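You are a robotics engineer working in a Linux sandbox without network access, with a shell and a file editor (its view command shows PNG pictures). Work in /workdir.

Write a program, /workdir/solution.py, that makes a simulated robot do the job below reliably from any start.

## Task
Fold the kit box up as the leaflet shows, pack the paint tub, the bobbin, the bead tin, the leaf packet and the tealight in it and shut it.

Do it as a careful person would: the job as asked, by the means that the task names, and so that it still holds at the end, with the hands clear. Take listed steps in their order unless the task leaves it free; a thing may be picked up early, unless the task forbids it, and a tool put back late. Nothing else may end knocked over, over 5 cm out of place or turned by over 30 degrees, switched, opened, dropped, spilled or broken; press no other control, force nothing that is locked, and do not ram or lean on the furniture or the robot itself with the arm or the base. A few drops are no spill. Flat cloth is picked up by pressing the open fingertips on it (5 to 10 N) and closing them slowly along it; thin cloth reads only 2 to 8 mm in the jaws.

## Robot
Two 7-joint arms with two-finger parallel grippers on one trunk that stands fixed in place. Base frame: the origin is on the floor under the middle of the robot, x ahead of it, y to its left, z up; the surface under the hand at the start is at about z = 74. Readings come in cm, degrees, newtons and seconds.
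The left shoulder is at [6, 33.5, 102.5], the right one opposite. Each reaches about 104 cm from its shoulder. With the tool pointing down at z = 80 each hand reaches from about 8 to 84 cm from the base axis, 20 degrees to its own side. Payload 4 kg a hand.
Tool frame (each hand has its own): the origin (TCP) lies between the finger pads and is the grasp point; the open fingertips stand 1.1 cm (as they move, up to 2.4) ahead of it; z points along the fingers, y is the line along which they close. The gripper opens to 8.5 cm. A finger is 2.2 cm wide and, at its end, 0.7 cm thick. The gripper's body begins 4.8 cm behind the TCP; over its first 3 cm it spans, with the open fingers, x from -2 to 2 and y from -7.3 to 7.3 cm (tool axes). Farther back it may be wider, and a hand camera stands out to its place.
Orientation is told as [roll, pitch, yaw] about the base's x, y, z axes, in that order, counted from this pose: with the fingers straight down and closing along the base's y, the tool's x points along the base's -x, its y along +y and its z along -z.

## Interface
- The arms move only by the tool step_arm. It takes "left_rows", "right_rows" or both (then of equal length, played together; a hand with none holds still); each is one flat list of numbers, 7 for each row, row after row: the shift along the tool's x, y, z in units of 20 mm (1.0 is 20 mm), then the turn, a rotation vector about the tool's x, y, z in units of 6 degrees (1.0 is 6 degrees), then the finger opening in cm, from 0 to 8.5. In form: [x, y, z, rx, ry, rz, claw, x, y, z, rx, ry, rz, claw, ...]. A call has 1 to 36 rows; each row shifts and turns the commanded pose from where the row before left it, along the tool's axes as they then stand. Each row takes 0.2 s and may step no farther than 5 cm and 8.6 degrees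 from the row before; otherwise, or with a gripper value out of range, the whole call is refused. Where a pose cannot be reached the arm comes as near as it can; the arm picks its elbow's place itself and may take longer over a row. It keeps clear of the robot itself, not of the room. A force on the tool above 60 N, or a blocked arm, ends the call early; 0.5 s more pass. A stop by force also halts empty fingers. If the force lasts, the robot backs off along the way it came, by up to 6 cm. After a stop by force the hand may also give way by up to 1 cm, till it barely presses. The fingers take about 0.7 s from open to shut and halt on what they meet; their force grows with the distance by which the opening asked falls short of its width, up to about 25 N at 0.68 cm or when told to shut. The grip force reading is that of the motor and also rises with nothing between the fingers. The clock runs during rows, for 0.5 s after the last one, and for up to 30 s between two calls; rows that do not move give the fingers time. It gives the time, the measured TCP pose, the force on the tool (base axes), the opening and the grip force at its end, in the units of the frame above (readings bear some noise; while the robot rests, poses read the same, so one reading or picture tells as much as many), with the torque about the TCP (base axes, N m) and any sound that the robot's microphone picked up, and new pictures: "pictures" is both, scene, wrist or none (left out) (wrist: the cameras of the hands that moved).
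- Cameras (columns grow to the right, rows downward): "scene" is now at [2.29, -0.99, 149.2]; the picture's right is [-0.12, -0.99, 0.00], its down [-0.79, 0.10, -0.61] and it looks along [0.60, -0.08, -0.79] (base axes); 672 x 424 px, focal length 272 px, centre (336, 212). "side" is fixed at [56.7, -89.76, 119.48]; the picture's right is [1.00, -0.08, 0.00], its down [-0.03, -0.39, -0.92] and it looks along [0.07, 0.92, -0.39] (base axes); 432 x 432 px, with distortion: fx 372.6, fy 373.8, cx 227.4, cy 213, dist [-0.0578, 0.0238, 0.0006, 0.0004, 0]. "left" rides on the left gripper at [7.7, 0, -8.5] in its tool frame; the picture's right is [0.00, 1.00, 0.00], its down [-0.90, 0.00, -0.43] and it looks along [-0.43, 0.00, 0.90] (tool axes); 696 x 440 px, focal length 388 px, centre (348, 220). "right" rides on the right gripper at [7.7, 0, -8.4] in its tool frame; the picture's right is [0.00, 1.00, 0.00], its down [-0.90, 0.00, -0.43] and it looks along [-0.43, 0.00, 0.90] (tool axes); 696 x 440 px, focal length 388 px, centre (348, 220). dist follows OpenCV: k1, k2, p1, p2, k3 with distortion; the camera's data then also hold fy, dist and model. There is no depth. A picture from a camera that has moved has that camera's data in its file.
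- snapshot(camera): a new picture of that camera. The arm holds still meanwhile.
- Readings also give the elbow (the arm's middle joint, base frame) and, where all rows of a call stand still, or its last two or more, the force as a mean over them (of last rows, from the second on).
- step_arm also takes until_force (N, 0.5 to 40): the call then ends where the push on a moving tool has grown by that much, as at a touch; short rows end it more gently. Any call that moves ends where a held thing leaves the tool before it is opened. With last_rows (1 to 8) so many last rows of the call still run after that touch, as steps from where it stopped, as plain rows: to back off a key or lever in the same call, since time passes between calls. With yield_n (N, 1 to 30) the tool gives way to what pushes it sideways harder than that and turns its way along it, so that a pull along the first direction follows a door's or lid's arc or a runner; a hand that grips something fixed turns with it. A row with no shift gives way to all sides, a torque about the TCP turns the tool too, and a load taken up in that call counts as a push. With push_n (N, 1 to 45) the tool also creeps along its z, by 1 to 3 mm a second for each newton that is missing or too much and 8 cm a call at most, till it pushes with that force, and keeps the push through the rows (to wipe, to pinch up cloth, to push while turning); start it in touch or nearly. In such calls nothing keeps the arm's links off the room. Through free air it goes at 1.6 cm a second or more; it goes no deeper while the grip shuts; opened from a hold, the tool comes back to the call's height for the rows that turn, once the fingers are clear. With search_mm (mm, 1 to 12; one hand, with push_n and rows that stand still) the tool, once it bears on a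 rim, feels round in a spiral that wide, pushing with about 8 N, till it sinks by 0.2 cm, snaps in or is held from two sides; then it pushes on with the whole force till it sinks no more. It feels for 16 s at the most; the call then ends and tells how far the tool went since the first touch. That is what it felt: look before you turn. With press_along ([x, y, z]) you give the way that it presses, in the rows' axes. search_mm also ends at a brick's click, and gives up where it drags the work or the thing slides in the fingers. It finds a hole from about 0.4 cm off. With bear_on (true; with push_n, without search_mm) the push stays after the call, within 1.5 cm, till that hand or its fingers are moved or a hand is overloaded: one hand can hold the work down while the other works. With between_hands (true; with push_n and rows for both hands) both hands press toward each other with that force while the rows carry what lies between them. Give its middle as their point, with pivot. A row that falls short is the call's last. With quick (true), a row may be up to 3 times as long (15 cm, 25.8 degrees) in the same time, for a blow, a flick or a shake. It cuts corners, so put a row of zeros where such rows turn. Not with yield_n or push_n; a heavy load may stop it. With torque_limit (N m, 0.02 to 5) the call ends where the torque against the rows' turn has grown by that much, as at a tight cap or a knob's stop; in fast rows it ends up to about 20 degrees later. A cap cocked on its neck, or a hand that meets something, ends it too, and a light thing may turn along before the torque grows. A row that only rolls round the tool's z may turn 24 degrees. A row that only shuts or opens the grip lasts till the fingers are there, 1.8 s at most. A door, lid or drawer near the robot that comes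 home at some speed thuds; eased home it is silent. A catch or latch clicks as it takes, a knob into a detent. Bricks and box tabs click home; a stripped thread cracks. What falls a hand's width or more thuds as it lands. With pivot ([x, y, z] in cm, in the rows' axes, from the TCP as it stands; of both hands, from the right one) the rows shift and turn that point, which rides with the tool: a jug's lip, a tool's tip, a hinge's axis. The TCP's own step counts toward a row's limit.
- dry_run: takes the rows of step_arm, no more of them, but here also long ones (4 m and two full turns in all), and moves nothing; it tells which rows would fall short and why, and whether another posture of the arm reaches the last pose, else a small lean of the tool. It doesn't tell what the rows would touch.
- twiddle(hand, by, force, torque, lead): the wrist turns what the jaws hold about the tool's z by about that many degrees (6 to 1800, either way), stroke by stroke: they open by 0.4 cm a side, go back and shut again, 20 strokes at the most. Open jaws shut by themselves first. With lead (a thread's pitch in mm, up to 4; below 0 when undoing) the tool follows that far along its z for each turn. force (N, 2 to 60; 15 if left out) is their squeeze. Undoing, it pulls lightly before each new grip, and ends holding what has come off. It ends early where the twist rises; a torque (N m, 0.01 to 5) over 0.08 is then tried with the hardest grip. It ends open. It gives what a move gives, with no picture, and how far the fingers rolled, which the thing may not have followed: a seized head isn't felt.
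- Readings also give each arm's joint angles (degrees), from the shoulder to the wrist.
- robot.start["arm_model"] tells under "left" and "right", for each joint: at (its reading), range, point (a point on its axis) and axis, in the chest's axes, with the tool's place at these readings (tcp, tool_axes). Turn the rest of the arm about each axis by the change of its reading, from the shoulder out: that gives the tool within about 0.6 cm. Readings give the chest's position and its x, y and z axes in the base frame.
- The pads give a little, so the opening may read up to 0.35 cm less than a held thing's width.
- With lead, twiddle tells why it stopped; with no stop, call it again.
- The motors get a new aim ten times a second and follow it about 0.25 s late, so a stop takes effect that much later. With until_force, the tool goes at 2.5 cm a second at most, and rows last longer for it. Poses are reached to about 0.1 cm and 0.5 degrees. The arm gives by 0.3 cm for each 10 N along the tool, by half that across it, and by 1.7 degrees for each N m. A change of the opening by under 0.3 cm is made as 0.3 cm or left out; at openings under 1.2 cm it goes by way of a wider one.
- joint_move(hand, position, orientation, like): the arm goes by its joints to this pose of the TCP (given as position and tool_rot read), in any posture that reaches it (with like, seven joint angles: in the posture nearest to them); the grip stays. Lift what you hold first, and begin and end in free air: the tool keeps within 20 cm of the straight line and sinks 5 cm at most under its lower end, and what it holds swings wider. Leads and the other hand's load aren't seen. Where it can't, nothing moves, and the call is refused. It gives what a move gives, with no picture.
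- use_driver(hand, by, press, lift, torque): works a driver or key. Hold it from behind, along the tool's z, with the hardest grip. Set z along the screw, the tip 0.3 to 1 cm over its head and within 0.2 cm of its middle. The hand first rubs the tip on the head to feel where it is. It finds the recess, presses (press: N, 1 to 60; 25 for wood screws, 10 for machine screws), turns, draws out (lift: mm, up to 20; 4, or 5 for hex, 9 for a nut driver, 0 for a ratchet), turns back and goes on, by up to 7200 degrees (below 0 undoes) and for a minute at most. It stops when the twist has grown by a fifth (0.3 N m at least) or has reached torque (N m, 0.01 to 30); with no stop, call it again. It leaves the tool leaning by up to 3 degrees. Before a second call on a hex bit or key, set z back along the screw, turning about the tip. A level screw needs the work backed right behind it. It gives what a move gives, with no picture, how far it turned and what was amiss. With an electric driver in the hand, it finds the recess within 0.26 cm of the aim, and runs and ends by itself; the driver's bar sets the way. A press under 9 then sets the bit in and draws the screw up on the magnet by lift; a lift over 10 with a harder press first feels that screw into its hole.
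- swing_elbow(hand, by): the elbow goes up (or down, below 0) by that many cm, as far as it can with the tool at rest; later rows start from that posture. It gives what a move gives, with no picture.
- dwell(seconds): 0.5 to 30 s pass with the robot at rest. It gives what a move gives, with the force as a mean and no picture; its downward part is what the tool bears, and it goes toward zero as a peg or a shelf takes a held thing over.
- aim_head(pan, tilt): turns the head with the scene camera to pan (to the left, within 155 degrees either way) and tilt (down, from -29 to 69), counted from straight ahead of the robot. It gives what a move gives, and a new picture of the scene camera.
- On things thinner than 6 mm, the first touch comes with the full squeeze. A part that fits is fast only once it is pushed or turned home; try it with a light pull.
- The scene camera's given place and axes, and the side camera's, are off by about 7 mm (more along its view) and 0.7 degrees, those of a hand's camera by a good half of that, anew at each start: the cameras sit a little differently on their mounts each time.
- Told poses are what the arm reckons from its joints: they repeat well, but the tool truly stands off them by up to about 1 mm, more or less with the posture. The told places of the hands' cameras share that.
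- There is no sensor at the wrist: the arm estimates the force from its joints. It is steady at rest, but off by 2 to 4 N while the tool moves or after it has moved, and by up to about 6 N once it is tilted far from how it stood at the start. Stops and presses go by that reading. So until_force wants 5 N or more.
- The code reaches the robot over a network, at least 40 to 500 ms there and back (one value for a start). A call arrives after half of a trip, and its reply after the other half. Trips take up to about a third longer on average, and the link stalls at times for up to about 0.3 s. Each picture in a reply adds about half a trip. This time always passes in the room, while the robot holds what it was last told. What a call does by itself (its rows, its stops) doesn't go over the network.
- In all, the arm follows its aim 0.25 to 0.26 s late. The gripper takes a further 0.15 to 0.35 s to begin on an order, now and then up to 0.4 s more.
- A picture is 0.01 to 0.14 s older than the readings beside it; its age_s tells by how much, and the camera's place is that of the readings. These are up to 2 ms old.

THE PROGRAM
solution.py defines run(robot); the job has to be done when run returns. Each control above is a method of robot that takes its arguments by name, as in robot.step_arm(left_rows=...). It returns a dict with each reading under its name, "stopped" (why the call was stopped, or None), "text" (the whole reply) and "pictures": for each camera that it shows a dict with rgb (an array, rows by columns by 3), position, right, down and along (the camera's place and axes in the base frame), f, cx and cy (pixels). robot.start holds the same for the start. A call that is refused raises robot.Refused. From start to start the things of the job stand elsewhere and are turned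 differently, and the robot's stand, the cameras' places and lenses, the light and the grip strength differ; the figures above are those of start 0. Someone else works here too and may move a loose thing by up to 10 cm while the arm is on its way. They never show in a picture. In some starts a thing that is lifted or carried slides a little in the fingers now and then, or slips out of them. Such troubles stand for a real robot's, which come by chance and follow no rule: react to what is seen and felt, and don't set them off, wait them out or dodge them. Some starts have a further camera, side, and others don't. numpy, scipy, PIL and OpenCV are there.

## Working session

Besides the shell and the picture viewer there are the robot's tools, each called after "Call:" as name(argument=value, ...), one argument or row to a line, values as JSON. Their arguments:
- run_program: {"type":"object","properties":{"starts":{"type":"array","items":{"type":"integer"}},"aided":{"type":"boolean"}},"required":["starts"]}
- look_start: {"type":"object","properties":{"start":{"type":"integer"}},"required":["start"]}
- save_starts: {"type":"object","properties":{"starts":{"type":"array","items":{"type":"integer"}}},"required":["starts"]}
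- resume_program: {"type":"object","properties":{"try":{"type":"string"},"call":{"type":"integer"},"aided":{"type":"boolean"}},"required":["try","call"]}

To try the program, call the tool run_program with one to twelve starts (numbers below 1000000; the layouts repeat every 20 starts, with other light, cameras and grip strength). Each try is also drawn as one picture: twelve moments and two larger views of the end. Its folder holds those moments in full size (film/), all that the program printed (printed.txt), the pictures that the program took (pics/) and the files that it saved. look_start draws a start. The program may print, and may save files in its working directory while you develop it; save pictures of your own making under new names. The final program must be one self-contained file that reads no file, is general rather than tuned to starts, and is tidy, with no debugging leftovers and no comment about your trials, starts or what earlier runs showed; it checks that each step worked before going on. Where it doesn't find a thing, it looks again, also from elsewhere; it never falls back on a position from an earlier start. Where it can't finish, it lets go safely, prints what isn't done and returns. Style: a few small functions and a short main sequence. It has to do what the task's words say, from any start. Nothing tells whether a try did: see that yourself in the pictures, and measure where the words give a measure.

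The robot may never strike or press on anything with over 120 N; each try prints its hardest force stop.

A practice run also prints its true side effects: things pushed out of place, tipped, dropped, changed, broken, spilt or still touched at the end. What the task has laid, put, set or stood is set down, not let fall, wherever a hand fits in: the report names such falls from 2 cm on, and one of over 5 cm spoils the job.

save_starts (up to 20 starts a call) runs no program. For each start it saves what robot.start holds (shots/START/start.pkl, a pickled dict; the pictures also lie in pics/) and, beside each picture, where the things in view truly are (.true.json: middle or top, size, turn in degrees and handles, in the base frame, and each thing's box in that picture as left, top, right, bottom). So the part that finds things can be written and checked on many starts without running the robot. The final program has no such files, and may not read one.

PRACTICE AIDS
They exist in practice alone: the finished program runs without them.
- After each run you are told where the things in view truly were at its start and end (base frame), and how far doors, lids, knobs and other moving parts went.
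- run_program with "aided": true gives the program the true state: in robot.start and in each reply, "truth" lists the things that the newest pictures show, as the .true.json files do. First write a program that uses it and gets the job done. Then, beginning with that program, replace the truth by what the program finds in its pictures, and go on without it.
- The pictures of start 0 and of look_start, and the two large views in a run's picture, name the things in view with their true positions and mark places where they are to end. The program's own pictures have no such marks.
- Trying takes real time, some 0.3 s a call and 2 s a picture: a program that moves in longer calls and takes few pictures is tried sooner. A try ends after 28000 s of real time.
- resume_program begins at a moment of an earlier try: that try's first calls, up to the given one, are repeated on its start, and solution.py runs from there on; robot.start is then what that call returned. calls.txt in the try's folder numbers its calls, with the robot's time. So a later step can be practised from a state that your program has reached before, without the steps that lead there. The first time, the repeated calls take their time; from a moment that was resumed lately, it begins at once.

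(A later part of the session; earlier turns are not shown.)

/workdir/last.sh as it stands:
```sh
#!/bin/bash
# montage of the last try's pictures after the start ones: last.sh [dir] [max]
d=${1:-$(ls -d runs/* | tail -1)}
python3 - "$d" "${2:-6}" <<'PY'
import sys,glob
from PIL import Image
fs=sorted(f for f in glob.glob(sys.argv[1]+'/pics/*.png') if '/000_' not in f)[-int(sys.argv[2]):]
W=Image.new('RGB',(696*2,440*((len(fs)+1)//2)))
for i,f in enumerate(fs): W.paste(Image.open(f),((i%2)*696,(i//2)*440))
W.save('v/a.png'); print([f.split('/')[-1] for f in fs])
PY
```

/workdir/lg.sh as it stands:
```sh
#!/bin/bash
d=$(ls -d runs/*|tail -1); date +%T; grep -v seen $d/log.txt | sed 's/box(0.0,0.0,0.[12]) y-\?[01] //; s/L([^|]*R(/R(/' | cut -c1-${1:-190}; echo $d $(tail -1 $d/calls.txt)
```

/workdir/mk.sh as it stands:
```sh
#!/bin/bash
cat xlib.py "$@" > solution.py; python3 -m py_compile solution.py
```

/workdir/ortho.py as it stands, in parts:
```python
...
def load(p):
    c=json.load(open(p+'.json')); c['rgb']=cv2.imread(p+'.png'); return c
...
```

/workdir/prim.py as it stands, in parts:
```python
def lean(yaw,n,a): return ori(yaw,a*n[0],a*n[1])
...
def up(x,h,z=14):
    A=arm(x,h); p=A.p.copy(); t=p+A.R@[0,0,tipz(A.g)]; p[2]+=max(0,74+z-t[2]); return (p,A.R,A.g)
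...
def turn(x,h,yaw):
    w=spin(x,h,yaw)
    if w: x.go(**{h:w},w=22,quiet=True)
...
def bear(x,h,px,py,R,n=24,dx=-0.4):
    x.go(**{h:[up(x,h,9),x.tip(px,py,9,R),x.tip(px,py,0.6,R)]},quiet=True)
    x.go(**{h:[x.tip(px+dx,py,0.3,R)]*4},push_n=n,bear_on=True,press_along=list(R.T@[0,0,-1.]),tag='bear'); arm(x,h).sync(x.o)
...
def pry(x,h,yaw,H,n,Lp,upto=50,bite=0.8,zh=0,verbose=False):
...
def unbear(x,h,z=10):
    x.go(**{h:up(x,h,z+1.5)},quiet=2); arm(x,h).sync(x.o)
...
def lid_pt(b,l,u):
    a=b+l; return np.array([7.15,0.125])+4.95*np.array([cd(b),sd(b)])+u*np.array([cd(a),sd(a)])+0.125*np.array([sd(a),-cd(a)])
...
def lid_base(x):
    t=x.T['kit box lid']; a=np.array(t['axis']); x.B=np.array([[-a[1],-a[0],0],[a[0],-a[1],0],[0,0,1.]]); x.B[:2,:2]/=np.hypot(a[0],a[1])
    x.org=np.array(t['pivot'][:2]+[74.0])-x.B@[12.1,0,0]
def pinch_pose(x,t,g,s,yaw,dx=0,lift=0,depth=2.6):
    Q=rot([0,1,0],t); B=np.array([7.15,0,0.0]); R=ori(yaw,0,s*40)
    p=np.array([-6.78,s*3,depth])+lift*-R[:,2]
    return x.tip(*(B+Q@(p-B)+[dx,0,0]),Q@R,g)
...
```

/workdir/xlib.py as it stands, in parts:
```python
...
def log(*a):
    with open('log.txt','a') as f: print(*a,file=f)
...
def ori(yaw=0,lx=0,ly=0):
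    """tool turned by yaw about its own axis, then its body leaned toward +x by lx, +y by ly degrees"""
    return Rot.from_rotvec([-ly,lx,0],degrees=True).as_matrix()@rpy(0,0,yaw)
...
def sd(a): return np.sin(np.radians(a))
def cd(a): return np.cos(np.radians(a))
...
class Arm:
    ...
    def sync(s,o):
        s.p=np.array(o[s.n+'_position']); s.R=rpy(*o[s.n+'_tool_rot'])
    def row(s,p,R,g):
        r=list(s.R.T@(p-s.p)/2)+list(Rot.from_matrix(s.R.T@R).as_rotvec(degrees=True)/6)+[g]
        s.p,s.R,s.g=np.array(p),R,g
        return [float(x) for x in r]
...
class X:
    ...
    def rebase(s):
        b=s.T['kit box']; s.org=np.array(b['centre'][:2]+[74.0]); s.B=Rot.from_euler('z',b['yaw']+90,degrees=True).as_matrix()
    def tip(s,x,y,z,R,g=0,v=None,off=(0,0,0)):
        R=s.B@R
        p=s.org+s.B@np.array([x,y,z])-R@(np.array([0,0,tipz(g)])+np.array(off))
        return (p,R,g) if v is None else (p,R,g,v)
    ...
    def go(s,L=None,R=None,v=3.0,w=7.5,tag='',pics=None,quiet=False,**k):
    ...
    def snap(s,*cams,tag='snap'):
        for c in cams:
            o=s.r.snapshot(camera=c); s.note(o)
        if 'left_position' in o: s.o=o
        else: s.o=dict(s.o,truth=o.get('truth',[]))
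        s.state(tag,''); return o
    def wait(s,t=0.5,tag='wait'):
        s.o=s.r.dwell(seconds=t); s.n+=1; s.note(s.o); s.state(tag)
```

```bash
cd /workdir && cat >> prim.py <<'E'
def foldw(x,h,yaw,H,n,Lp,upto,back=0.85,hold=3,bite=0.4,out=0):
    H=np.array([*H,0.]); n=np.array([*n,0.]); Z=np.array([0,0,1.]); off=(-round(ori(yaw)[:,0]@n)*1.1,0,0)
    Q=lambda r,z,t=0:x.tip(*(H+n*r+Z*z),lean(yaw,n,t),0,None,off); r=Lp-back
    def C(a):
        if a<90:
            b=np.interp(a,[40,80],[bite,0]); return Q((Lp-b)*cd(a)+0.125*sd(a),max(0.25,0.125+(Lp-b)*sd(a)-back))
        return Q(r*cd(a)+0.125*sd(a),0.125+r*sd(a)-0.125*cd(a),np.interp(a,[90,130],[0,out]))
    x.go(**{h:[Q(Lp+0.6,0.25)]},v=1.5,quiet=True)
    x.go(**{h:[C(14)]*2+[C(a) for a in np.linspace(15,90,16)]+[C(a) for a in np.arange(95,upto+1,5)]+[C(upto)]*int(hold*5)},v=0.5,tag='over')
    x.go(**{h:[C(a) for a in np.linspace(upto,90,8)]+[Q(2.5,Lp),Q(2.5,Lp+3)]},v=1,tag='release')
def flap_pt(al,ph,c,b=90):
    Hl=np.array([7.15+4.95*cd(b),0.125+4.95*sd(b)]); f=180-al+ph
    return Hl+13.3*np.array([-cd(al),sd(al)])+c*np.array([cd(f),sd(f)])+0.125*np.array([sd(f),-cd(f)])
def shutA(x,rest=57):
    T=x.tip; RL=ori(0,0,40)
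    x.go(L=[T(-7.7,8,9,RL),T(-7.7,8,6.1,RL)],quiet=True)
    x.go(L=[T(-7.7,8,5.8,RL)]*4,push_n=12,bear_on=True,press_along=list(RL.T@[0,0,-1.]),tag='bear'); x.L.sync(x.o)
    R=ori(-180); off=(-1.1,0,0); Y=-3
    Q=lambda c,v=None:T(c[0],Y,c[1],R,0,v,(-round(R[0,0])*1.1,0,0))
    def C(b,l,d=0):
        if b+l<90: return Q(lid_pt(b,l,13.4)-[0,2.1])
        return Q(lid_pt(b,l,np.interp(b+l,[90,130],[11.3,9]))-[0,d])
    x.go(R=[Q((24.5,20)),C(22,0)],quiet=True)
    x.go(R=[C(b,max(0,(b-45)/3)) for b in range(25,77,3)]+[C(min(88,78+(l-15)/2),l) for l in range(15,56,5)],v=1,tag='l55',pics='both')
    x.go(L=[T(-9,10,7,RL),T(-11,10,12,RL)],quiet=2); x.L.sync(x.o)
    RL=ori(0,0,22); F=lambda al,ph,c=2.4,d=(0,0),v=None:T(flap_pt(al,ph,c)[0]+d[0],2,flap_pt(al,ph,c)[1]+d[1],RL,0,v,(-1.1,0.7,0))
    x.go(L=[F(37,rest,d=(-3,2)),F(37,rest,d=(-0.5,1.5)),F(37,rest,v=0.5),F(32,rest+5,v=0.5)],tag='take',pics='both')
    B=lambda d,z,g=8:T(7.275+d,0,z,R,g,None,(-1.1,0,0))
    x.go(R=[up(x,'R',14),B(1.5,12),B(1.5,3.5),B(0,3.5)],v=2,tag='stop',pics='both')
    x.go(L=[F(al,ph) for al,ph in zip(np.linspace(32,22,9),np.linspace(rest+5,110,9))],v=0.5,tag='bend',pics='both')
    x.go(L=[F(al,90+al,d=(0.1,0)) for al in (21,19,17,15,13)],v=0.5,tag='enter',pics='both')
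    x.go(L=[T(-6.15,2,5.3,RL,0,None,(-1.1,0.7,0)),T(-6.15,2,4.6,RL,0,None,(-1.1,0.7,0))],v=0.3,tag='rest',pics='both')
    RR=ori(-180,0,-15); P=lambda z:T(-2.8,-3,z,RR)
    x.go(R=[B(1.5,3.5),B(1.5,12),T(3,-3,12,RR),P(9),P(7.3)],v=2,tag='onlid',pics='both')
    x.go(L=[T(-8.5,3,7,RL),T(-12,9,12,RL)],tag='away')
    for z in (6.2,5.3,5.0): x.go(R=P(z),v=0.3,tag=f'z{z}',pics='scene')
    x.go(R=P(7),v=0.3,tag='up',pics='both'); x.go(R=P(18),v=1,tag='up',pics='both'); x.wait(10); x.snap('scene','side','right')
E
cat > e32.py <<'E'
def run(robot):
    x=X(robot,[46,-18,74]); T=x.tip; lid_base(x); x.R.yaw=0; x.L.yaw=270
    pry(x,'R',0,(25.4,0),(1,0),4.0,bite=0.7); foldw(x,'R',0,(25.4,0),(1,0),4.0,100,hold=1)
    x.go(R=T(22,-12,14,ori(0)),quiet=True); turn(x,'R',-270); x.snap('right'); lid_base(x)
    pry(x,'R',-270,(19,-9.2),(0,-1),4.1,bite=0.7); foldw(x,'R',-270,(19,-9.2),(0,-1),4.1,155)
    bear(x,'R',18,-4,ori(-270,0,-20),35,0); unbear(x,'L'); x.go(L=T(19,12,12,ori(270)),pics='both',tag='look'); lid_base(x)
    pry(x,'L',270,(19,9.2),(0,1),4.1,bite=0.7); foldw(x,'L',270,(19,9.2),(0,1),4.1,155,out=15)
    x.go(L=[T(19,13,8,ori(270,0,15)),T(10,18,22,ori(270,0,15))],tag='release'); turn(x,'L',90)
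    unbear(x,'R',12); x.go(R=T(22,-18,16,ori(-270)),quiet=True); turn(x,'R',-180); x.snap('scene')
    P=lambda t,g,**k:pinch_pose(x,t,g,1,90,**k)
    x.go(L=[P(38,7,lift=9),P(38,7),P(38,0),P(38,0)],v=2,tag='pinch',pics='scene')
    x.go(L=[P(t,0) for t in range(35,-1,-5)],v=1.5,w=4,tag='flat',pics='scene')
    x.go(L=[P(0,4),P(0,4),P(0,4,lift=8)],v=2,tag='free',pics='both'); x.rebase()
    x.go(L=T(-8,9,12,ori(90,0,25)),quiet=True); turn(x,'L',0); x.snap('scene'); x.rebase()
    shutA(x)
E
./mk.sh prim.py e32.py; sed -n 138,146p runs/048_start9/calls.txt; sed -n 140,146p runs/049_start9/calls.txt; head -3 runs/049_start9/calls.txt
```

```text
138 369.3 s step_arm
139 373.3 s step_arm
140 375.9 s step_arm
141 380.8 s step_arm
142 384.7 s step_arm
143 389.3 s step_arm
144 391.5 s step_arm
140 375.9 s step_arm
141 380.8 s step_arm
142 384.7 s step_arm
143 389.3 s step_arm
144 391.6 s step_arm
145 393.8 s step_arm
146 395.6 s step_arm
1 3.9 s step_arm
2 7.1 s step_arm
3 8.7 s step_arm
```

Call:
resume_program(
  try="runs/048_start9",
  call=143,
  aided=true,
)

```text
start 9: the program ran to its end; ended at 576 s after 67 calls; force stops 0; side effects: none; picture: runs/053_start9/film.png
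truly, at the start (base frame, cm): kit box middle [52.5, -18.0, 74.1], turned -90.0 degrees; paint tub middle [61.0, 16.0, 76.4], turned -90.0 degrees; kit box inside top [52.7, -18.0, 74.3], turned -90.0 degrees; bobbin middle [61.0, 6.0, 76.1], turned -90.0 degrees; bead tin middle [53.5, 11.0, 76.0], turned -90.0 degrees; leaf packet middle [46.0, 16.0, 75.9], turned -90.0 degrees; tealight middle [46.0, 5.5, 76.4], turned -90.0 degrees; kit box right side middle [52.5, -30.1, 74.1], turned to 0.0 degrees (shut 90.0, open 0.0); kit box right front ear middle [42.8, -30.1, 74.1], turned to -0.0 degrees (shut 90.0, open 0.0); goods work board middle [53.5, 11.0, 74.4], turned -90.0 degrees; kit box front wall middle [42.9, -18.0, 74.1], turned to -0.0 degrees (shut 90.0, open 0.0); kit box wall top middle [40.1, -18.0, 74.1], turned to -0.0 degrees (shut 90.0, open 0.0); kit box inner wall middle [37.4, -18.0, 74.1], turned to -0.0 degrees (shut 90.0, open 0.0); kit box right back ear middle [62.1, -30.1, 74.1], turned to 0.0 degrees (shut 90.0, open 0.0); kit box back wall middle [62.2, -18.0, 74.1], turned to -0.0 degrees (shut 90.0, open 0.0); kit box left side middle [52.5, -5.9, 74.1], turned to 0.0 degrees (shut 90.0, open 0.0)
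truly, at the end (base frame, cm): kit box middle [30.6, -10.3, 74.1], turned -127.0 degrees; paint tub middle [61.0, 16.0, 76.4], turned -90.0 degrees; kit box inside top [30.7, -10.4, 74.3], turned -127.0 degrees; bobbin middle [61.0, 6.0, 76.1], turned -90.0 degrees; bead tin middle [53.5, 11.0, 76.0], turned -90.0 degrees; leaf packet middle [46.0, 16.0, 75.9], turned -90.0 degrees; tealight middle [46.0, 5.5, 76.4], turned -90.0 degrees; kit box lid flap middle [42.0, -19.0, 92.0], turned to 44.6 degrees (shut 90.0, open 0.0); kit box lid middle [40.8, -18.1, 84.0], turned to 22.8 degrees (shut 90.0, open 0.0); kit box left lid wing middle [45.1, -9.8, 84.9], turned to 88.6 degrees (shut 90.0, open 0.0); kit box left back ear middle [40.1, -8.9, 76.6], turned to 91.8 degrees (shut 90.0, open 0.0); kit box wall top middle [25.1, -6.2, 79.1], turned to 86.4 degrees (shut 90.0, open 0.0); kit box left side middle [36.4, -2.6, 76.6], turned to 89.1 degrees (shut 90.0, open 0.0); kit box right lid wing middle [33.9, -24.5, 84.9], turned to 88.1 degrees (shut 90.0, open 0.0); kit box inner wall middle [25.4, -6.4, 76.7], turned to 92.7 degrees (shut 90.0, open 0.0); kit box back wall middle [37.6, -15.7, 75.9], turned to 46.7 degrees (shut 90.0, open 0.0)
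truly, parts that move: kit box right side turns from 90 (shut) to 0 (open) degrees: 0 at the start, 0 to 89.1 on the way, 89.1 at the end; kit box right front ear turns from 90 (shut) to 0 (open) degrees: -0 at the start, -0 to -0 on the way, -0 at the end; kit box front wall turns from 90 (shut) to 0 (open) degrees: -0 at the start, -0 to 89.5 on the way, 89.4 at the end; kit box wall top turns from 90 (shut) to 0 (open) degrees: -0 at the start, -0 to 87.6 on the way, 86.4 at the end; kit box inner wall turns from 90 (shut) to 0 (open) degrees: -0 at the start, -0 to 92.7 on the way, 92.7 at the end; kit box right back ear turns from 90 (shut) to 0 (open) degrees: 0 at the start, 0 to 93.2 on the way, 93.1 at the end; kit box back wall turns from 90 (shut) to 0 (open) degrees: -0 at the start, -0 to 51.4 on the way, 46.7 at the end; kit box left side turns from 90 (shut) to 0 (open) degrees: 0 at the start, 0 to 89.2 on the way, 89.1 at the end
```

```bash
cd /workdir && ./lg.sh 170
```

```text
08:48:04
z0=-0.00 r0=4.12
[pry] #4 R(29.21,0.04,3.10) e(0.5,0.0,0.6) F(10.2,2.3,4.1) | LS=89 RS=89 LBE=92 RBE=93 BW=40 FL=51 box(1.8,-0.2,4.8) y-2 tilt40  
[off] #5 R(30.94,0.10,2.59) F(1.1,0.2,-2.2) | FL=22 box(1.8,-0.2,4.8) y-2 tilt40  
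[over] #7 R(26.18,-0.07,3.28) F(5.0,0.5,-1.1) | WT=87 FL=99 box(1.8,-0.2,4.8) y-2 tilt40  
[release] #8 R(29.03,0.01,7.02) F(1.7,0.5,-0.4) | FL=53 box(1.8,-0.2,4.8) y-2 tilt40  
[snap] #10 |  box(1.8,-0.2,4.8) y-2 tilt40  
z0=-0.00 r0=4.12
[pry] #14 R(19.02,-13.38,2.83) e(-0.0,-0.9,0.2) F(-1.1,-9.5,2.6) | RW=44 box(1.8,-0.2,4.8) y-2 tilt40  
[off] #15 R(19.03,-14.87,2.62) F(1.0,0.9,-1.5) | RW=18 box(1.8,-0.2,4.8) y-2 tilt40  
[over] #18 R(19.00,-7.57,1.71) F(-1.6,-2.3,1.4) | RW=153 box(1.8,-0.2,4.8) y-2 tilt40  
[release] #19 R(19.01,-12.85,7.12) F(1.0,0.1,-0.3) | RW=88 box(1.8,-0.2,4.8) y-2 tilt40  
[bear] #21 R(18.02,-4.06,0.60) e(0.0,-0.1,0.3) F(-12.1,-3.0,34.7) |  box(1.8,-0.2,4.8) y-2 tilt40  
[look] #23 L(18.91,11.92,11.98) F(0.2,0.2,0.1) |  box(1.8,-0.2,4.8) y-2 tilt40  
z0=-0.14 r0=4.01
[pry] #27 L(19.06,13.62,2.10) e(0.1,1.2,-0.4) F(-3.8,15.2,4.7) | LW=34 box(1.8,-0.2,4.8) y-2 tilt40  
[off] #28 L(18.93,14.82,2.35) e(-0.1,-0.1,-0.3) F(-1.0,-1.3,0.2) | LW=13 box(1.8,-0.1,4.8) y-2 tilt40  
[over] #31 L(19.04,7.42,1.16) F(1.4,1.4,2.4) | LW=154 box(1.8,-0.2,4.8) y-2 tilt40  
[release] #32 L(19.02,12.76,6.84) e(0.0,-0.0,-0.3) F(-0.6,-0.6,-0.6) | LW=89 box(1.8,-0.2,4.8) y-2 tilt40  
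[release] #33 L(10.04,18.02,21.79) F(1.1,-1.4,0.2) |  box(1.8,-0.2,4.8) y-2 tilt40  
[snap] #37 | FW=89 box(1.8,-0.2,4.8) y-2 tilt40  
[pinch] #38 L(-2.19,2.98,10.44) F(1.2,0.8,-2.1) g0.96 | BW=38 box(2.0,-0.2,5.0) y-2 tilt38  
[flat] #39 L(-6.86,2.94,2.51) F(0.5,-1.0,-0.1) g0.96 |  box(-0.1,-0.2,0.8) y-2 tilt1  
[free] #40 L(-6.79,8.16,8.63) F(1.8,0.8,-0.8) g4.04 | LFE=90 IW=93 BW=37 box(-0.2,-0.3,0.1) y-2  
[snap] #42 |  box(0.0,0.0,0.1) y-2  
[bear] #44 L(-7.72,7.96,5.15) e(-0.0,-0.0,-0.7) F(-0.5,2.8,12.0) |  box(0.0,0.0,0.1) y-2  
[l55] #47 R(1.31,-2.88,10.68) F(1.7,-0.8,-0.5) | LID=51 box(0.0,-0.1,0.2) y-2  
[take] #49 L(-7.35,1.32,11.20) F(0.3,0.9,0.3) | BW=51 LID=24 box(-13.3,4.5,0.1) y-21  
[stop] #50 R(8.35,0.05,3.63) F(-0.1,0.6,-0.3) g8.04 | BW=47 LID=23 box(-13.3,4.5,0.1) y-21  
[bend] #51 L(-6.46,1.31,7.87) F(-0.4,-0.1,0.8) |  box(-13.3,4.5,0.1) y-21  
[enter] #52 L(-7.02,1.34,5.81) F(0.9,-0.2,1.0) |  box(-13.3,4.5,0.1) y-21  
[rest] #53 L(-7.28,1.35,4.82) F(0.3,-1.3,1.2) |  box(-13.3,4.5,0.1) y-21  
[onlid] #54 R(-2.70,-2.96,7.65) e(0.1,0.0,0.3) F(4.4,-3.1,4.4) | BW=37 LID=42 FL=35 box(-15.4,7.9,0.2) y-37  
[away] #55 L(-11.97,8.98,11.97) F(-0.1,-1.2,0.0) | BW=49 LID=28 FL=41 box(-15.3,8.1,0.1) y-37  
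[z6.2] #56 R(-2.83,-2.88,6.28) F(0.9,0.8,-0.2) | FL=45 box(-15.3,8.1,0.1) y-37 tilt2  
[z5.3] #57 R(-2.73,-2.89,5.65) e(0.1,0.1,0.3) F(1.1,0.9,2.8) | BW=40 LID=40 box(-15.3,8.1,0.1) y-37 tilt1  
[z5.0] #58 R(-2.71,-2.93,5.37) e(0.1,0.1,0.4) F(2.3,0.5,4.9) | BW=37 LID=45 box(-15.3,8.1,0.3) y-37 tilt1  
[up] #59 R(-2.85,-2.87,7.12) F(0.4,0.6,-1.7) | BW=49 LID=24 box(-15.3,8.1,0.1) y-37 tilt4  
[up] #60 R(-2.85,-2.98,18.18) F(-0.5,0.3,-1.3) | BW=47 LID=23 box(-15.3,8.1,0.1) y-37  
[wait] #61 R(-2.86,-2.95,18.17) F(-0.4,0.3,-1.4) |  box(-15.3,8.1,0.1) y-37  
[snap] #61 |  box(-15.3,8.1,0.1) y-37  
runs/053_start9 210 575.4 s snapshot
```

```bash
cd /workdir
grep -n snapshot runs/053_start9/calls.txt | tail -6
cat >> prim.py <<'E'
def shutB(x,rest=53,Y=4.5):
    T=x.tip; RL=ori(0,0,40)
    x.go(L=[T(-7.5,8.3,9,RL),T(-7.5,8.3,6.1,RL)],quiet=True)
    x.go(L=[T(-7.5,8.3,5.8,RL)]*4,push_n=22,bear_on=True,press_along=list(RL.T@[0,0,-1.]),tag='bear'); x.L.sync(x.o)
    def Q(c,e=1,y=Y,t=15): return T(c[0],y,c[1],ori(-180,0,-t),0,None,(-e*1.1,-0.7*0,0))
    def C(b,l):
        if b+l<90: return Q(lid_pt(b,l,13.4)-[0,2.1],1,0)
        return Q(lid_pt(b,l,11.3)+[0,0.2],1,np.interp(b+l,[100,150],[0,Y]))
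    x.go(R=[Q((24.5,20),1,0),C(22,0)],quiet=True)
    x.go(R=[C(b,max(0,(b-45)/3)) for b in range(25,77,3)]+[C(min(90,78+(l-15)/2),l) for l in range(15,61,5)],v=1,tag='l60',pics='both')
    r=flap_pt(25,rest,0); f=flap_pt(25,rest,2.0)
    x.go(R=[Q(r+[0,0.2],-1),Q(f+[0,0.2],-1)],v=0.7,tag='ridge',pics='both')
    x.go(R=[Q((-6.1,8.6),-1),Q((-5.3,7.7),-1)],v=0.4,tag='bend',pics='both')
    x.go(R=[Q((-5.4,6.6),-1)],v=0.4,tag='enter',pics='both')
    if x.o['right_contact_force'][2]>12: return
    x.go(R=[Q((-5.8,5.6),-1)],v=0.4,tag='enter',pics='both')
    x.go(R=[Q((-7,5.7),-1)]*5,v=0.4,tag='leave',pics='both'); x.wait(2)
    x.go(R=[Q((-7.5,11),-1),Q((-3.5,11),0,2),Q((-3.5,7.5),0,2)],tag='over',pics='scene')
    unbear(x,'L'); x.go(L=T(-9,14,14,RL),quiet=True)
    for z in (6.2,5.4,5.1): x.go(R=Q((-3.5,z),0,2),v=0.3,tag=f'z{z}',pics='scene')
    x.go(R=Q((-3.5,7),0,2),v=0.3,tag='up',pics='both'); x.go(R=Q((-3.5,18),0,2),v=1,tag='up',pics='both'); x.wait(10); x.snap('scene','side','right')
E
cat > e33.py <<'E'
def run(robot):
    x=X(robot); x.rebase(); x.R.yaw=-180; x.L.yaw=0
    shutB(x)
E
./mk.sh prim.py e33.py
```

```text
154:154 420.4 s snapshot
182:182 498.1 s snapshot
188:188 513.6 s snapshot
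208:208 574.5 s snapshot
209:209 574.9 s snapshot
210:210 575.4 s snapshot
```

Call:
resume_program(
  try="runs/053_start9",
  call=188,
  aided=true,
)

```text
start 9: the program ran to its end; ended at 576 s after 23 calls; force stops 0; side effects: none; picture: runs/054_start9/film.png
truly, at the start (base frame, cm): kit box middle [52.5, -18.0, 74.1], turned -90.0 degrees; paint tub middle [61.0, 16.0, 76.4], turned -90.0 degrees; kit box inside top [52.7, -18.0, 74.3], turned -90.0 degrees; bobbin middle [61.0, 6.0, 76.1], turned -90.0 degrees; bead tin middle [53.5, 11.0, 76.0], turned -90.0 degrees; leaf packet middle [46.0, 16.0, 75.9], turned -90.0 degrees; tealight middle [46.0, 5.5, 76.4], turned -90.0 degrees; kit box right side middle [52.5, -30.1, 74.1], turned to 0.0 degrees (shut 90.0, open 0.0); kit box right front ear middle [42.8, -30.1, 74.1], turned to -0.0 degrees (shut 90.0, open 0.0); goods work board middle [53.5, 11.0, 74.4], turned -90.0 degrees; kit box front wall middle [42.9, -18.0, 74.1], turned to -0.0 degrees (shut 90.0, open 0.0); kit box wall top middle [40.1, -18.0, 74.1], turned to -0.0 degrees (shut 90.0, open 0.0); kit box inner wall middle [37.4, -18.0, 74.1], turned to -0.0 degrees (shut 90.0, open 0.0); kit box right back ear middle [62.1, -30.1, 74.1], turned to 0.0 degrees (shut 90.0, open 0.0); kit box back wall middle [62.2, -18.0, 74.1], turned to -0.0 degrees (shut 90.0, open 0.0); kit box left side middle [52.5, -5.9, 74.1], turned to 0.0 degrees (shut 90.0, open 0.0)
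truly, at the end (base frame, cm): kit box middle [46.0, -18.5, 74.1], turned -92.0 degrees; paint tub middle [61.0, 16.0, 76.4], turned -90.0 degrees; kit box inside top [46.2, -18.5, 74.3], turned -92.0 degrees; bobbin middle [61.0, 6.0, 76.1], turned -90.0 degrees; bead tin middle [53.5, 11.0, 76.0], turned -90.0 degrees; leaf packet middle [46.0, 16.0, 75.9], turned -90.0 degrees; tealight middle [46.0, 5.5, 76.4], turned -90.0 degrees; kit box wall top middle [39.2, -18.3, 79.1], turned to 86.5 degrees (shut 90.0, open 0.0); kit box lid middle [46.7, -18.5, 79.0], turned to 93.3 degrees (shut 90.0, open 0.0); kit box left side middle [46.3, -8.9, 76.6], turned to 89.4 degrees (shut 90.0, open 0.0); kit box left lid wing middle [46.7, -9.3, 77.1], turned to 88.1 degrees (shut 90.0, open 0.0); kit box lid flap middle [40.0, -18.3, 76.9], turned to 86.4 degrees (shut 90.0, open 0.0); kit box inner wall middle [39.5, -18.3, 76.7], turned to 92.6 degrees (shut 90.0, open 0.0); kit box front wall middle [38.8, -18.3, 76.6], turned to 89.4 degrees (shut 90.0, open 0.0); kit box right lid wing middle [46.2, -27.8, 77.1], turned to 88.1 degrees (shut 90.0, open 0.0); kit box back wall middle [53.3, -18.8, 76.6], turned to 87.4 degrees (shut 90.0, open 0.0)
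truly, parts that move: kit box right side turns from 90 (shut) to 0 (open) degrees: 0 at the start, 0 to 89.3 on the way, 89.3 at the end; kit box right front ear turns from 90 (shut) to 0 (open) degrees: -0 at the start, -0 to -0 on the way, -0 at the end; kit box front wall turns from 90 (shut) to 0 (open) degrees: -0 at the start, -0 to 90.4 on the way, 89.4 at the end; kit box wall top turns from 90 (shut) to 0 (open) degrees: -0 at the start, -0 to 87.6 on the way, 86.5 at the end; kit box inner wall turns from 90 (shut) to 0 (open) degrees: -0 at the start, -0 to 92.6 on the way, 92.6 at the end; kit box right back ear turns from 90 (shut) to 0 (open) degrees: 0 at the start, 0 to 93.2 on the way, 93.2 at the end; kit box back wall turns from 90 (shut) to 0 (open) degrees: -0 at the start, -0 to 90.6 on the way, 87.4 at the end; kit box left side turns from 90 (shut) to 0 (open) degrees: 0 at the start, 0 to 89.4 on the way, 89.4 at the end
```

```bash
cd /workdir && ./lg.sh 170; ./last.sh "" 4
```

```text
08:54:05
[bear] #2 L(-7.47,8.18,5.13) e(0.0,-0.1,-0.7) F(-1.8,4.8,20.4) | LS=89 RS=89 LBE=92 FW=90 WT=86 BW=37 RW=88 FL=53 box(0.0,0.0,0.2) y-2  
[l60] #5 R(-1.62,4.39,10.99) F(0.6,-1.6,0.3) | BW=91 LID=59 LW=89 box(0.0,-0.1,0.2) y-2  
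[ridge] #6 R(-7.94,4.41,10.08) F(1.0,0.1,-0.1) | LID=63 box(0.0,-0.1,0.2) y-2  
[bend] #7 R(-6.66,4.39,7.66) e(-0.3,-0.1,-0.0) F(-4.3,0.7,1.3) | LBE=89 BW=85 LID=74 FL=96 box(0.0,-0.1,0.1) y-2  
[enter] #8 R(-6.76,4.37,6.59) e(-0.3,-0.1,-0.0) F(-4.4,-0.3,0.4) | LID=78 FL=99 box(0.0,-0.1,0.1) y-2  
[enter] #9 R(-7.09,4.36,5.53) F(-2.3,1.6,0.8) | BW=86 LID=82 FL=93 box(0.0,-0.1,0.2) y-2  
[leave] #10 R(-8.15,4.39,5.69) F(0.2,-0.3,-0.2) |  box(0.0,-0.1,0.2) y-2  
[wait] #11 R(-8.15,4.39,5.69) F(0.1,-0.2,-0.2) |  box(0.0,-0.1,0.2) y-2  
[over] #12 R(-3.54,1.90,7.48) F(0.3,0.8,0.6) |  box(0.0,-0.1,0.2) y-2  
[z6.2] #15 R(-3.58,1.84,6.22) F(0.1,0.2,0.9) | LID=88 FL=90 box(0.0,-0.1,0.1) y-2  
[z5.4] #16 R(-3.58,1.85,5.42) F(0.4,0.6,0.5) | LID=92 FL=88 box(0.0,-0.1,0.1) y-2  
[z5.1] #17 R(-3.52,1.84,5.14) F(-0.5,0.2,0.5) | BW=87 LID=93 FL=86 box(0.1,-0.1,0.1) y-2  
[up] #18 R(-3.57,1.83,6.96) F(0.4,-0.3,-1.8) | IW=93 box(0.1,-0.1,0.1) y-2  
[up] #19 R(-3.59,1.91,18.02) F(-0.7,-0.3,-0.6) |  box(0.1,-0.1,0.1) y-2  
[wait] #20 R(-3.57,1.88,18.00) F(-0.5,-0.4,-1.0) |  box(0.1,-0.1,0.1) y-2  
[snap] #20 |  box(0.1,-0.1,0.1) y-2  
runs/054_start9 211 575.3 s snapshot
['260_scene.png', '262_scene.png', '263_side.png', '264_right.png']
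```

View /workdir/v/a.png

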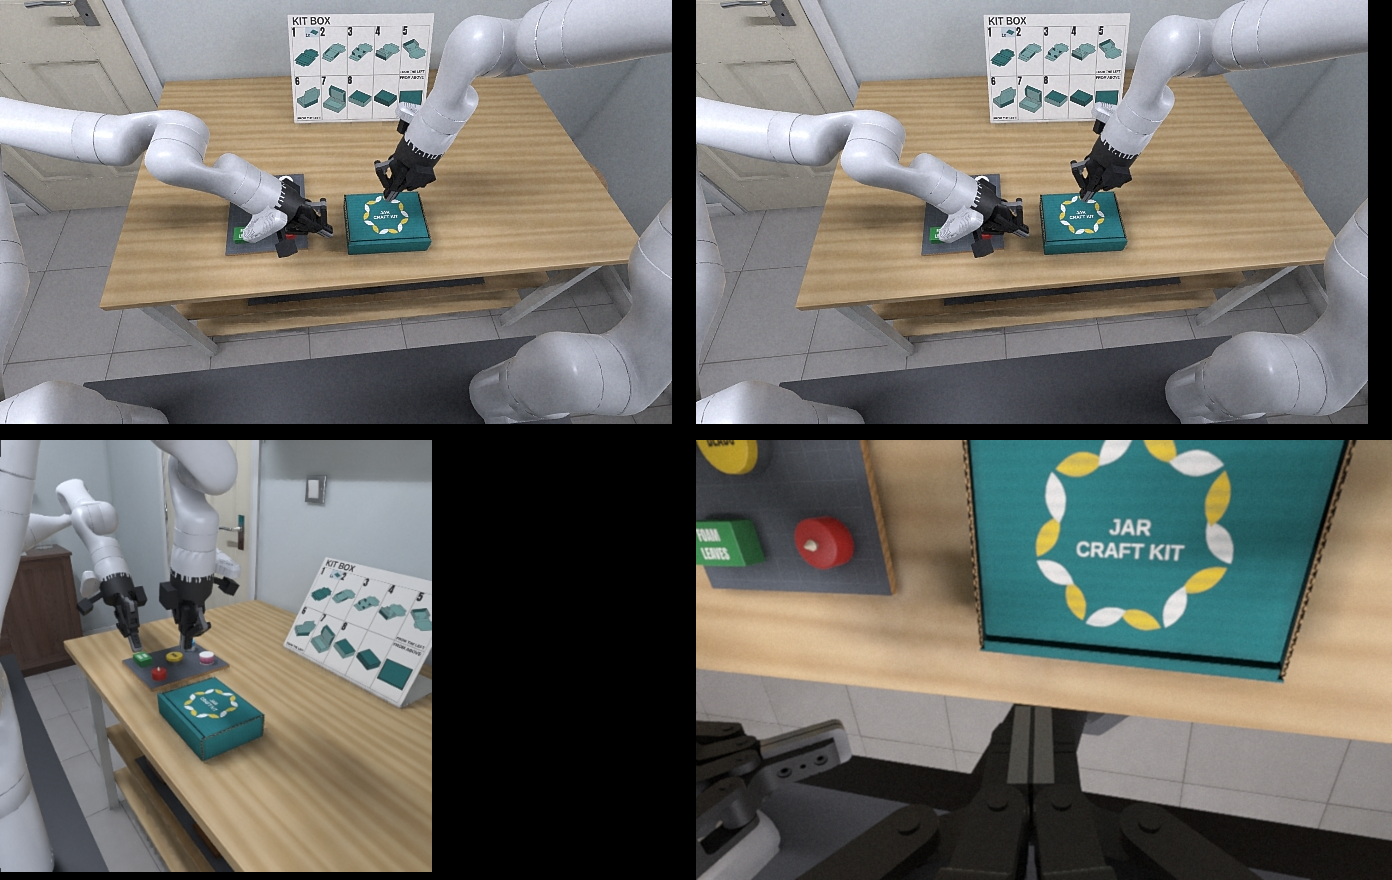

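```bash
cd /workdir
python3 - <<'E'
import json,glob,pickle,numpy as np
for i in range(20):
    T={}
    for f in glob.glob(f'/workdir/shots/{i}/pics/*.true.json'):
        d=json.load(open(f)); d=d if isinstance(d,list) else d['things']
        for t in d: T[t['name']]=t
    s=pickle.load(open(f'/workdir/shots/{i}/start.pkl','rb'))
    b=np.array(T['kit box']['centre']); 
    print(i,b[:2],T['kit box']['yaw'],'board',np.array(T['goods work board']['centre'][:2])-b[:2],'L',s['left_position'],'R',s['right_position'],s['left_tool_rot'],list(s['pictures']),s['head pan, tilt'],[k for k in T if not k.startswith('kit') and k not in('paint tub','bobbin','bead tin','leaf packet','tealight','goods work board')])
print({k:(v if k!='rgb' else v.shape) for k,v in s['pictures']['left'].items()})
E
cat > e34.py <<'E'
def run(robot):
    x=X(robot,[0,0,74]); T=x.tip
    x.go(R=T(45,-40,20,ori(0)),L=T(40,5,8,ori(0)),tag='go')
    def probe(A,p):
        n=12; rows=[]; B=Arm(A.n,x.o); q0,Q0=B.p.copy(),B.R.copy(); rv=Rot.from_matrix(Q0.T@p[1]).as_rotvec()
        for i in range(1,n+1): rows+=B.row(q0+(p[0]-q0)*i/n,Q0@Rot.from_rotvec(rv*i/n).as_matrix(),0)
        o=robot.dry_run(**{A.n+'_rows':rows}); return o['text'][:170].replace('\n',' ')
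    for y in (-4,-11,-18,-26):
        for ly in (0,15):
            for X_ in (22,25,28): log('L',X_,y,ly,probe(x.L,T(X_,y,1,ori(0,0,ly))))
    x.go(L=T(45,30,20,ori(0)),R=T(40,-15,8,ori(0)),tag='go')
    for y in (-8,-14,-20,-28):
        for X_ in (22,25,28,31): log('R',X_,y,probe(x.R,T(X_,y,1,ori(0))))
E
./mk.sh prim.py e34.py
```

```text
0 [ 57.5 -23. ] -90.0 board [ 1. 29.] L [52.92, 12.11, 99.14] R [49.79, -21.92, 97.57] [0.0, 0.0, 0.0] ['scene', 'right', 'left', 'side'] [-7.1, 52.6] []
1 [ 52.5 -13. ] -90.0 board [ 1. 29.] L [54.18, 31.57, 97.54] R [44.19, -12.8, 106.22] [0.0, -0.1, 0.0] ['scene', 'right', 'left', 'side'] [20.1, 53.1] []Traceback (most recent call last):
  File "<stdin>", line 9, in <module>
KeyError: 'goods work board'
```

Call:
run_program(
  starts=[12],
  aided=true,
)

```text
start 12: the program ran to its end; ended at 21 s after 42 calls; force stops 0; side effects: none; picture: runs/055_start12/film.png
truly, at the start (base frame, cm): kit box middle [42.5, -8.0, 74.1], turned -90.0 degrees; paint tub middle [48.7, 26.1, 76.4], turned -91.0 degrees; kit box inside top [42.7, -8.0, 74.3], turned -90.0 degrees; bobbin middle [48.6, 16.1, 76.1], turned -91.0 degrees; bead tin middle [41.2, 21.3, 76.0], turned -91.0 degrees; leaf packet middle [33.7, 26.4, 75.9], turned -91.0 degrees; tealight middle [33.6, 15.9, 76.4], turned -91.0 degrees; kit box back wall middle [52.2, -8.0, 74.1], turned to -0.0 degrees (shut 90.0, open 0.0); kit box right back ear middle [52.1, -20.1, 74.1], turned to 0.0 degrees (shut 90.0, open 0.0); kit box lid middle [61.3, -8.0, 74.1], turned to 0.0 degrees (shut 90.0, open 0.0); kit box right lid wing middle [61.6, -19.0, 74.1], turned to 0.0 degrees (shut 90.0, open 0.0); kit box right side middle [42.5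, -20.1, 74.1], turned to 0.0 degrees (shut 90.0, open 0.0); kit box left back ear middle [52.1, 4.1, 74.1], turned to 0.0 degrees (shut 90.0, open 0.0); kit box lid flap middle [69.9, -8.0, 74.1], turned to 0.0 degrees (shut 90.0, open 0.0); kit box left lid wing middle [61.6, 3.1, 74.1], turned to 0.0 degrees (shut 90.0, open 0.0); kit box left side middle [42.5, 4.1, 74.1], turned to 0.0 degrees (shut 90.0, open 0.0)
truly, at the end (base frame, cm): kit box middle [42.5, -8.0, 74.1], turned -90.0 degrees; paint tub middle [48.7, 26.1, 76.4], turned -91.0 degrees; kit box inside top [42.7, -8.0, 74.3], turned -90.0 degrees; bobbin middle [48.6, 16.1, 76.1], turned -91.0 degrees; bead tin middle [41.2, 21.3, 76.0], turned -91.0 degrees; leaf packet middle [33.7, 26.4, 75.9], turned -91.0 degrees; tealight middle [33.6, 15.9, 76.4], turned -91.0 degrees; kit box right side middle [42.5, -20.1, 74.1], turned to 0.0 degrees (shut 90.0, open 0.0); kit box right front ear middle [32.8, -20.1, 74.1], turned to -0.0 degrees (shut 90.0, open 0.0); kit box front wall middle [32.9, -8.0, 74.1], turned to -0.0 degrees (shut 90.0, open 0.0); kit box wall top middle [30.1, -8.0, 74.1], turned to -0.0 degrees (shut 90.0, open 0.0); kit box right back ear middle [52.1, -20.1, 74.1], turned to 0.0 degrees (shut 90.0, open 0.0); kit box back wall middle [52.2, -8.0, 74.1], turned to -0.0 degrees (shut 90.0, open 0.0); kit box inner wall middle [27.4, -8.0, 74.1], turned to -0.0 degrees (shut 90.0, open 0.0); kit box left side middle [42.5, 4.1, 74.1], turned to 0.0 degrees (shut 90.0, open 0.0); kit box left front ear middle [32.8, 4.1, 74.1], turned to -0.0 degrees (shut 90.0, open 0.0)
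truly, parts that move: kit box back wall turns from 90 (shut) to 0 (open) degrees: -0 at the start, -0 to -0 on the way, -0 at the end; kit box right back ear turns from 90 (shut) to 0 (open) degrees: 0 at the start, 0 to 0 on the way, 0 at the end; kit box lid turns from 90 (shut) to 0 (open) degrees: 0 at the start, 0 to 0 on the way, 0 at the end; kit box right lid wing turns from 90 (shut) to 0 (open) degrees: 0 at the start, 0 to 0 on the way, 0 at the end; kit box right side turns from 90 (shut) to 0 (open) degrees: 0 at the start, 0 to 0 on the way, 0 at the end; kit box left back ear turns from 90 (shut) to 0 (open) degrees: 0 at the start, 0 to 0 on the way, 0 at the end; kit box lid flap turns from 90 (shut) to 0 (open) degrees: 0 at the start, 0 to 0 on the way, 0 at the end; kit box left lid wing turns from 90 (shut) to 0 (open) degrees: 0 at the start, 0 to 0 on the way, 0 at the end
```

```bash
cd /workdir && ./lg.sh 150
```

```text
08:56:05
[go] #1 R(44.94,-40.00,19.96) F(0.8,0.2,-0.8) |  box(42.5,-8.0,0.1) y0  
L 22 -4 0 every row is in reach
L 25 -4 0 every row is in reach
L 28 -4 0 every row is in reach
L 22 -4 15 every row is in reach
L 25 -4 15 every row is in reach
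L 28 -4 15 every row is in reach
L 22 -11 0 every row is in reach
L 25 -11 0 every row is in reach
L 28 -11 0 every row is in reach
L 22 -11 15 every row is in reach
L 25 -11 15 every row is in reach
L 28 -11 15 every row is in reach
L 22 -18 0 every row is in reach
L 25 -18 0 every row is in reach
L 28 -18 0 every row is in reach
L 22 -18 15 every row is in reach
L 25 -18 15 every row is in reach
L 28 -18 15 every row is in reach
L 22 -26 0 every row is in reach
L 25 -26 0 every row is in reach
L 28 -26 0 every row is in reach
L 22 -26 15 every row is in reach
L 25 -26 15 every row is in reach
L 28 -26 15 every row is in reach
[go] #2 R(39.97,-14.96,7.93) F(1.3,-1.3,0.4) |  box(42.5,-8.0,0.1) y0  
R 22 -8 every row is in reach
R 25 -8 every row is in reach
R 28 -8 every row is in reach
R 31 -8 every row is in reach
R 22 -14 every row is in reach
R 25 -14 every row is in reach
R 28 -14 every row is in reach
R 31 -14 every row is in reach
R 22 -20 right hand would fall short: row 11, 12 (row 11: joint 4 at its end (1 is at the shoulder); short by 0.8 cm and 0.0 degrees; no clear posture
R 25 -20 every row is in reach
R 28 -20 every row is in reach
R 31 -20 every row is in reach
R 22 -28 right hand would fall short: row 9, 10, 11, 12 (row 9: joint 4 at its end (1 is at the shoulder); short by 0.5 cm and 0.0 degrees; no clear p
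R 25 -28 right hand would fall short: row 11, 12 (row 11: joint 4 at its end (1 is at the shoulder); short by 1.7 cm and 0.0 degrees; no clear posture
R 28 -28 every row is in reach
R 31 -28 every row is in reach
runs/055_start12 42 20.8 s dry_run
```

```bash
cd /workdir && python3 - <<'E'
import json,glob,pickle,numpy as np
for i in range(20):
    T={}
    for f in glob.glob(f'/workdir/shots/{i}/pics/*.true.json'):
        d=json.load(open(f)); d=d if isinstance(d,list) else d['things']
        for t in d: T[t['name']]=t
    s=pickle.load(open(f'/workdir/shots/{i}/start.pkl','rb'))
    b=np.array(T['kit box']['centre']); tin=T.get('bead tin')
    print(i,b[:2],T['kit box']['yaw'],'tin',np.round(np.array(tin['centre'][:2])-b[:2],1),tin['yaw'],'L',np.round(s['left_position']),'R',np.round(s['right_position']),len(s['pictures']),s['head pan, tilt'],[round(s['pictures'][c]['f']) for c in('scene','left','right')])
print({k:(v if k!='rgb' else v.shape) for k,v in s['pictures']['left'].items()})
E
grep -l "robot's body" runs/*/log.txt | head; grep -h -B2 "robot's body" runs/*/log.txt | cut -c1-200 | head -5
```

```text
0 [ 57.5 -23. ] -90.0 tin [ 1. 29.] -90.0 L [53. 12. 99.] R [ 50. -22.  98.] 4 [-7.1, 52.6] [272, 388, 388]
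1 [ 52.5 -13. ] -90.0 tin [ 1. 29.] -90.0 L [54. 32. 98.] R [ 44. -13. 106.] 4 [20.1, 53.1] [284, 388, 388]
2 [ 47.5 -18. ] -90.0 tin [ 1. 29.] -90.0 L [ 49.  24. 106.] R [ 51. -20.  98.] 4 [0.8, 60.8] [336, 388, 388]
3 [52.5 -8. ] -90.0 tin [ 2.4 29.8] -88.0 L [ 45.  31. 107.] R [ 44. -12. 104.] 4 [22.2, 57.4] [343, 388, 388]
4 [ 47.5 -18. ] -90.0 tin [ 4.  29.8] -90.0 L [ 43.  16. 105.] R [ 43. -15. 108.] 4 [-1.5, 55.8] [318, 388, 388]
5 [ 57.5 -13. ] -90.0 tin [ 4.3 29.4] -91.0 L [55. 30. 98.] R [ 52. -17. 104.] 4 [-0.1, 51.9] [330, 388, 388]
6 [ 47.5 -28. ] -90.0 tin [ 1.1 29.7] -94.0 L [ 44.  13. 104.] R [ 45. -31. 107.] 4 [-19.3, 58.3] [264, 388, 388]
7 [ 52.5 -13. ] -90.0 tin [ 1. 29.] -90.0 L [ 47.  28. 103.] R [ 53. -12. 102.] 4 [17.6, 63.4] [347, 388, 388]
8 [ 52.5 -23. ] -90.0 tin [ 1. 29.] -90.0 L [ 52.  16. 102.] R [ 50. -22. 102.] 4 [-16.3, 57.8] [294, 388, 388]
9 [ 52.5 -18. ] -90.0 tin [ 1. 29.] -90.0 L [49. 23. 99.] R [ 48. -26. 101.] 4 [-6.3, 55.5] [338, 388, 388]
10 [ 52.5 -28. ] -90.0 tin [ 1.6 29.4] -90.0 L [ 52.  17. 102.] R [ 46. -29. 105.] 4 [-9.5, 54.3] [270, 388, 388]
11 [ 47.5 -18. ] -90.0 tin [ 1. 29.] -90.0 L [ 49.  23. 100.] R [ 49. -23.  99.] 4 [5.5, 58.0] [277, 388, 388]
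12 [42.5 -8. ] -90.0 tin [-1.3 29.3] -91.0 L [ 48.  33. 106.] R [ 53. -12.  99.] 4 [21.5, 64.8] [344, 388, 388]
13 [ 52.5 -23. ] -90.0 tin [-0.3 29.3] -88.0 L [51. 18. 98.] R [ 48. -25. 106.] 4 [-14.1, 57.2] [274, 388, 388]
14 [ 42.5 -13. ] -90.0 tin [ 2.6 30. ] -94.0 L [ 56.  35. 100.] R [ 52. -16. 103.] 4 [-8.4, 62.0] [291, 388, 388]
15 [ 52.5 -23. ] -90.0 tin [ 1. 29.] -90.0 L [52. 17. 98.] R [ 52. -31.  99.] 4 [-9.4, 55.6] [314, 388, 388]
16 [ 47.5 -18. ] -90.0 tin [ 1. 29.] -90.0 L [51. 19. 98.] R [ 51. -18. 100.] 4 [-22.5, 51.1] [251, 388, 388]
17 [ 42.5 -13. ] -90.0 tin [ 0.9 29.9] -93.0 L [54. 32. 98.] R [ 53. -13. 101.] 4 [3.0, 59.1] [296, 388, 388]
18 [ 52.5 -23. ] -90.0 tin [ 1. 29.] -90.0 L [ 52.  16. 104.] R [ 50. -22. 103.] 4 [-5.8, 54.8] [322, 388, 388]
19 [ 47.5 -23. ] -90.0 tin [ 1. 29.] -90.0 L [53. 13. 98.] R [ 42. -20. 108.] 4 [-11.0, 60.9] [340, 388, 388]
{'position': array([ 45.16,  12.7 , 106.68]), 'right': array([ 7.e-04,  1.e+00, -1.e-04]), 'down': array([ 9.021e-01, -5.000e-04,  4.316e-01]), 'along': array([ 4.316e-01, -3.000e-04, -9.021e-01]), 'f': 387.7, 'cx': 348.0, 'cy': 220.0, 'age_s': 0.048, 'rgb': (440, 696, 3)}
runs/013_start9/log.txt
[lift] #6 L(-13.17,0.97,6.00) F(-0.9,-0.1,-1.0) g4.0 | RBE=71 RS=67 LFE=71 RFE=72 LBE=74 box(0.1,0.0,0.1) y0  
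[let go] #7 L(-16.96,1.02,6.16) F(-1.1,-1.2,-0.3) g4.0 | RBE=71 RS=67 RFE=72 LBE=74 LFE=71 box(0.1,0.0,0.1) y0  
[] #8 L(-19.76,0.94,4.91) e(-0.5,-0.1,4.5) F(-0.8,-1.8,0.5) | RBE=71 RS=67 RFE=72 LBE=74 LS=67 box(0.1,0.0,0.1) y0  ["left hand out of reach, approached as far as the arm can: row 4 (row 4: the arm wo
--
left_joint angles: [94.4, 48.6, 29.8, 92.0, 7.3, 36.3, -171.1]
```

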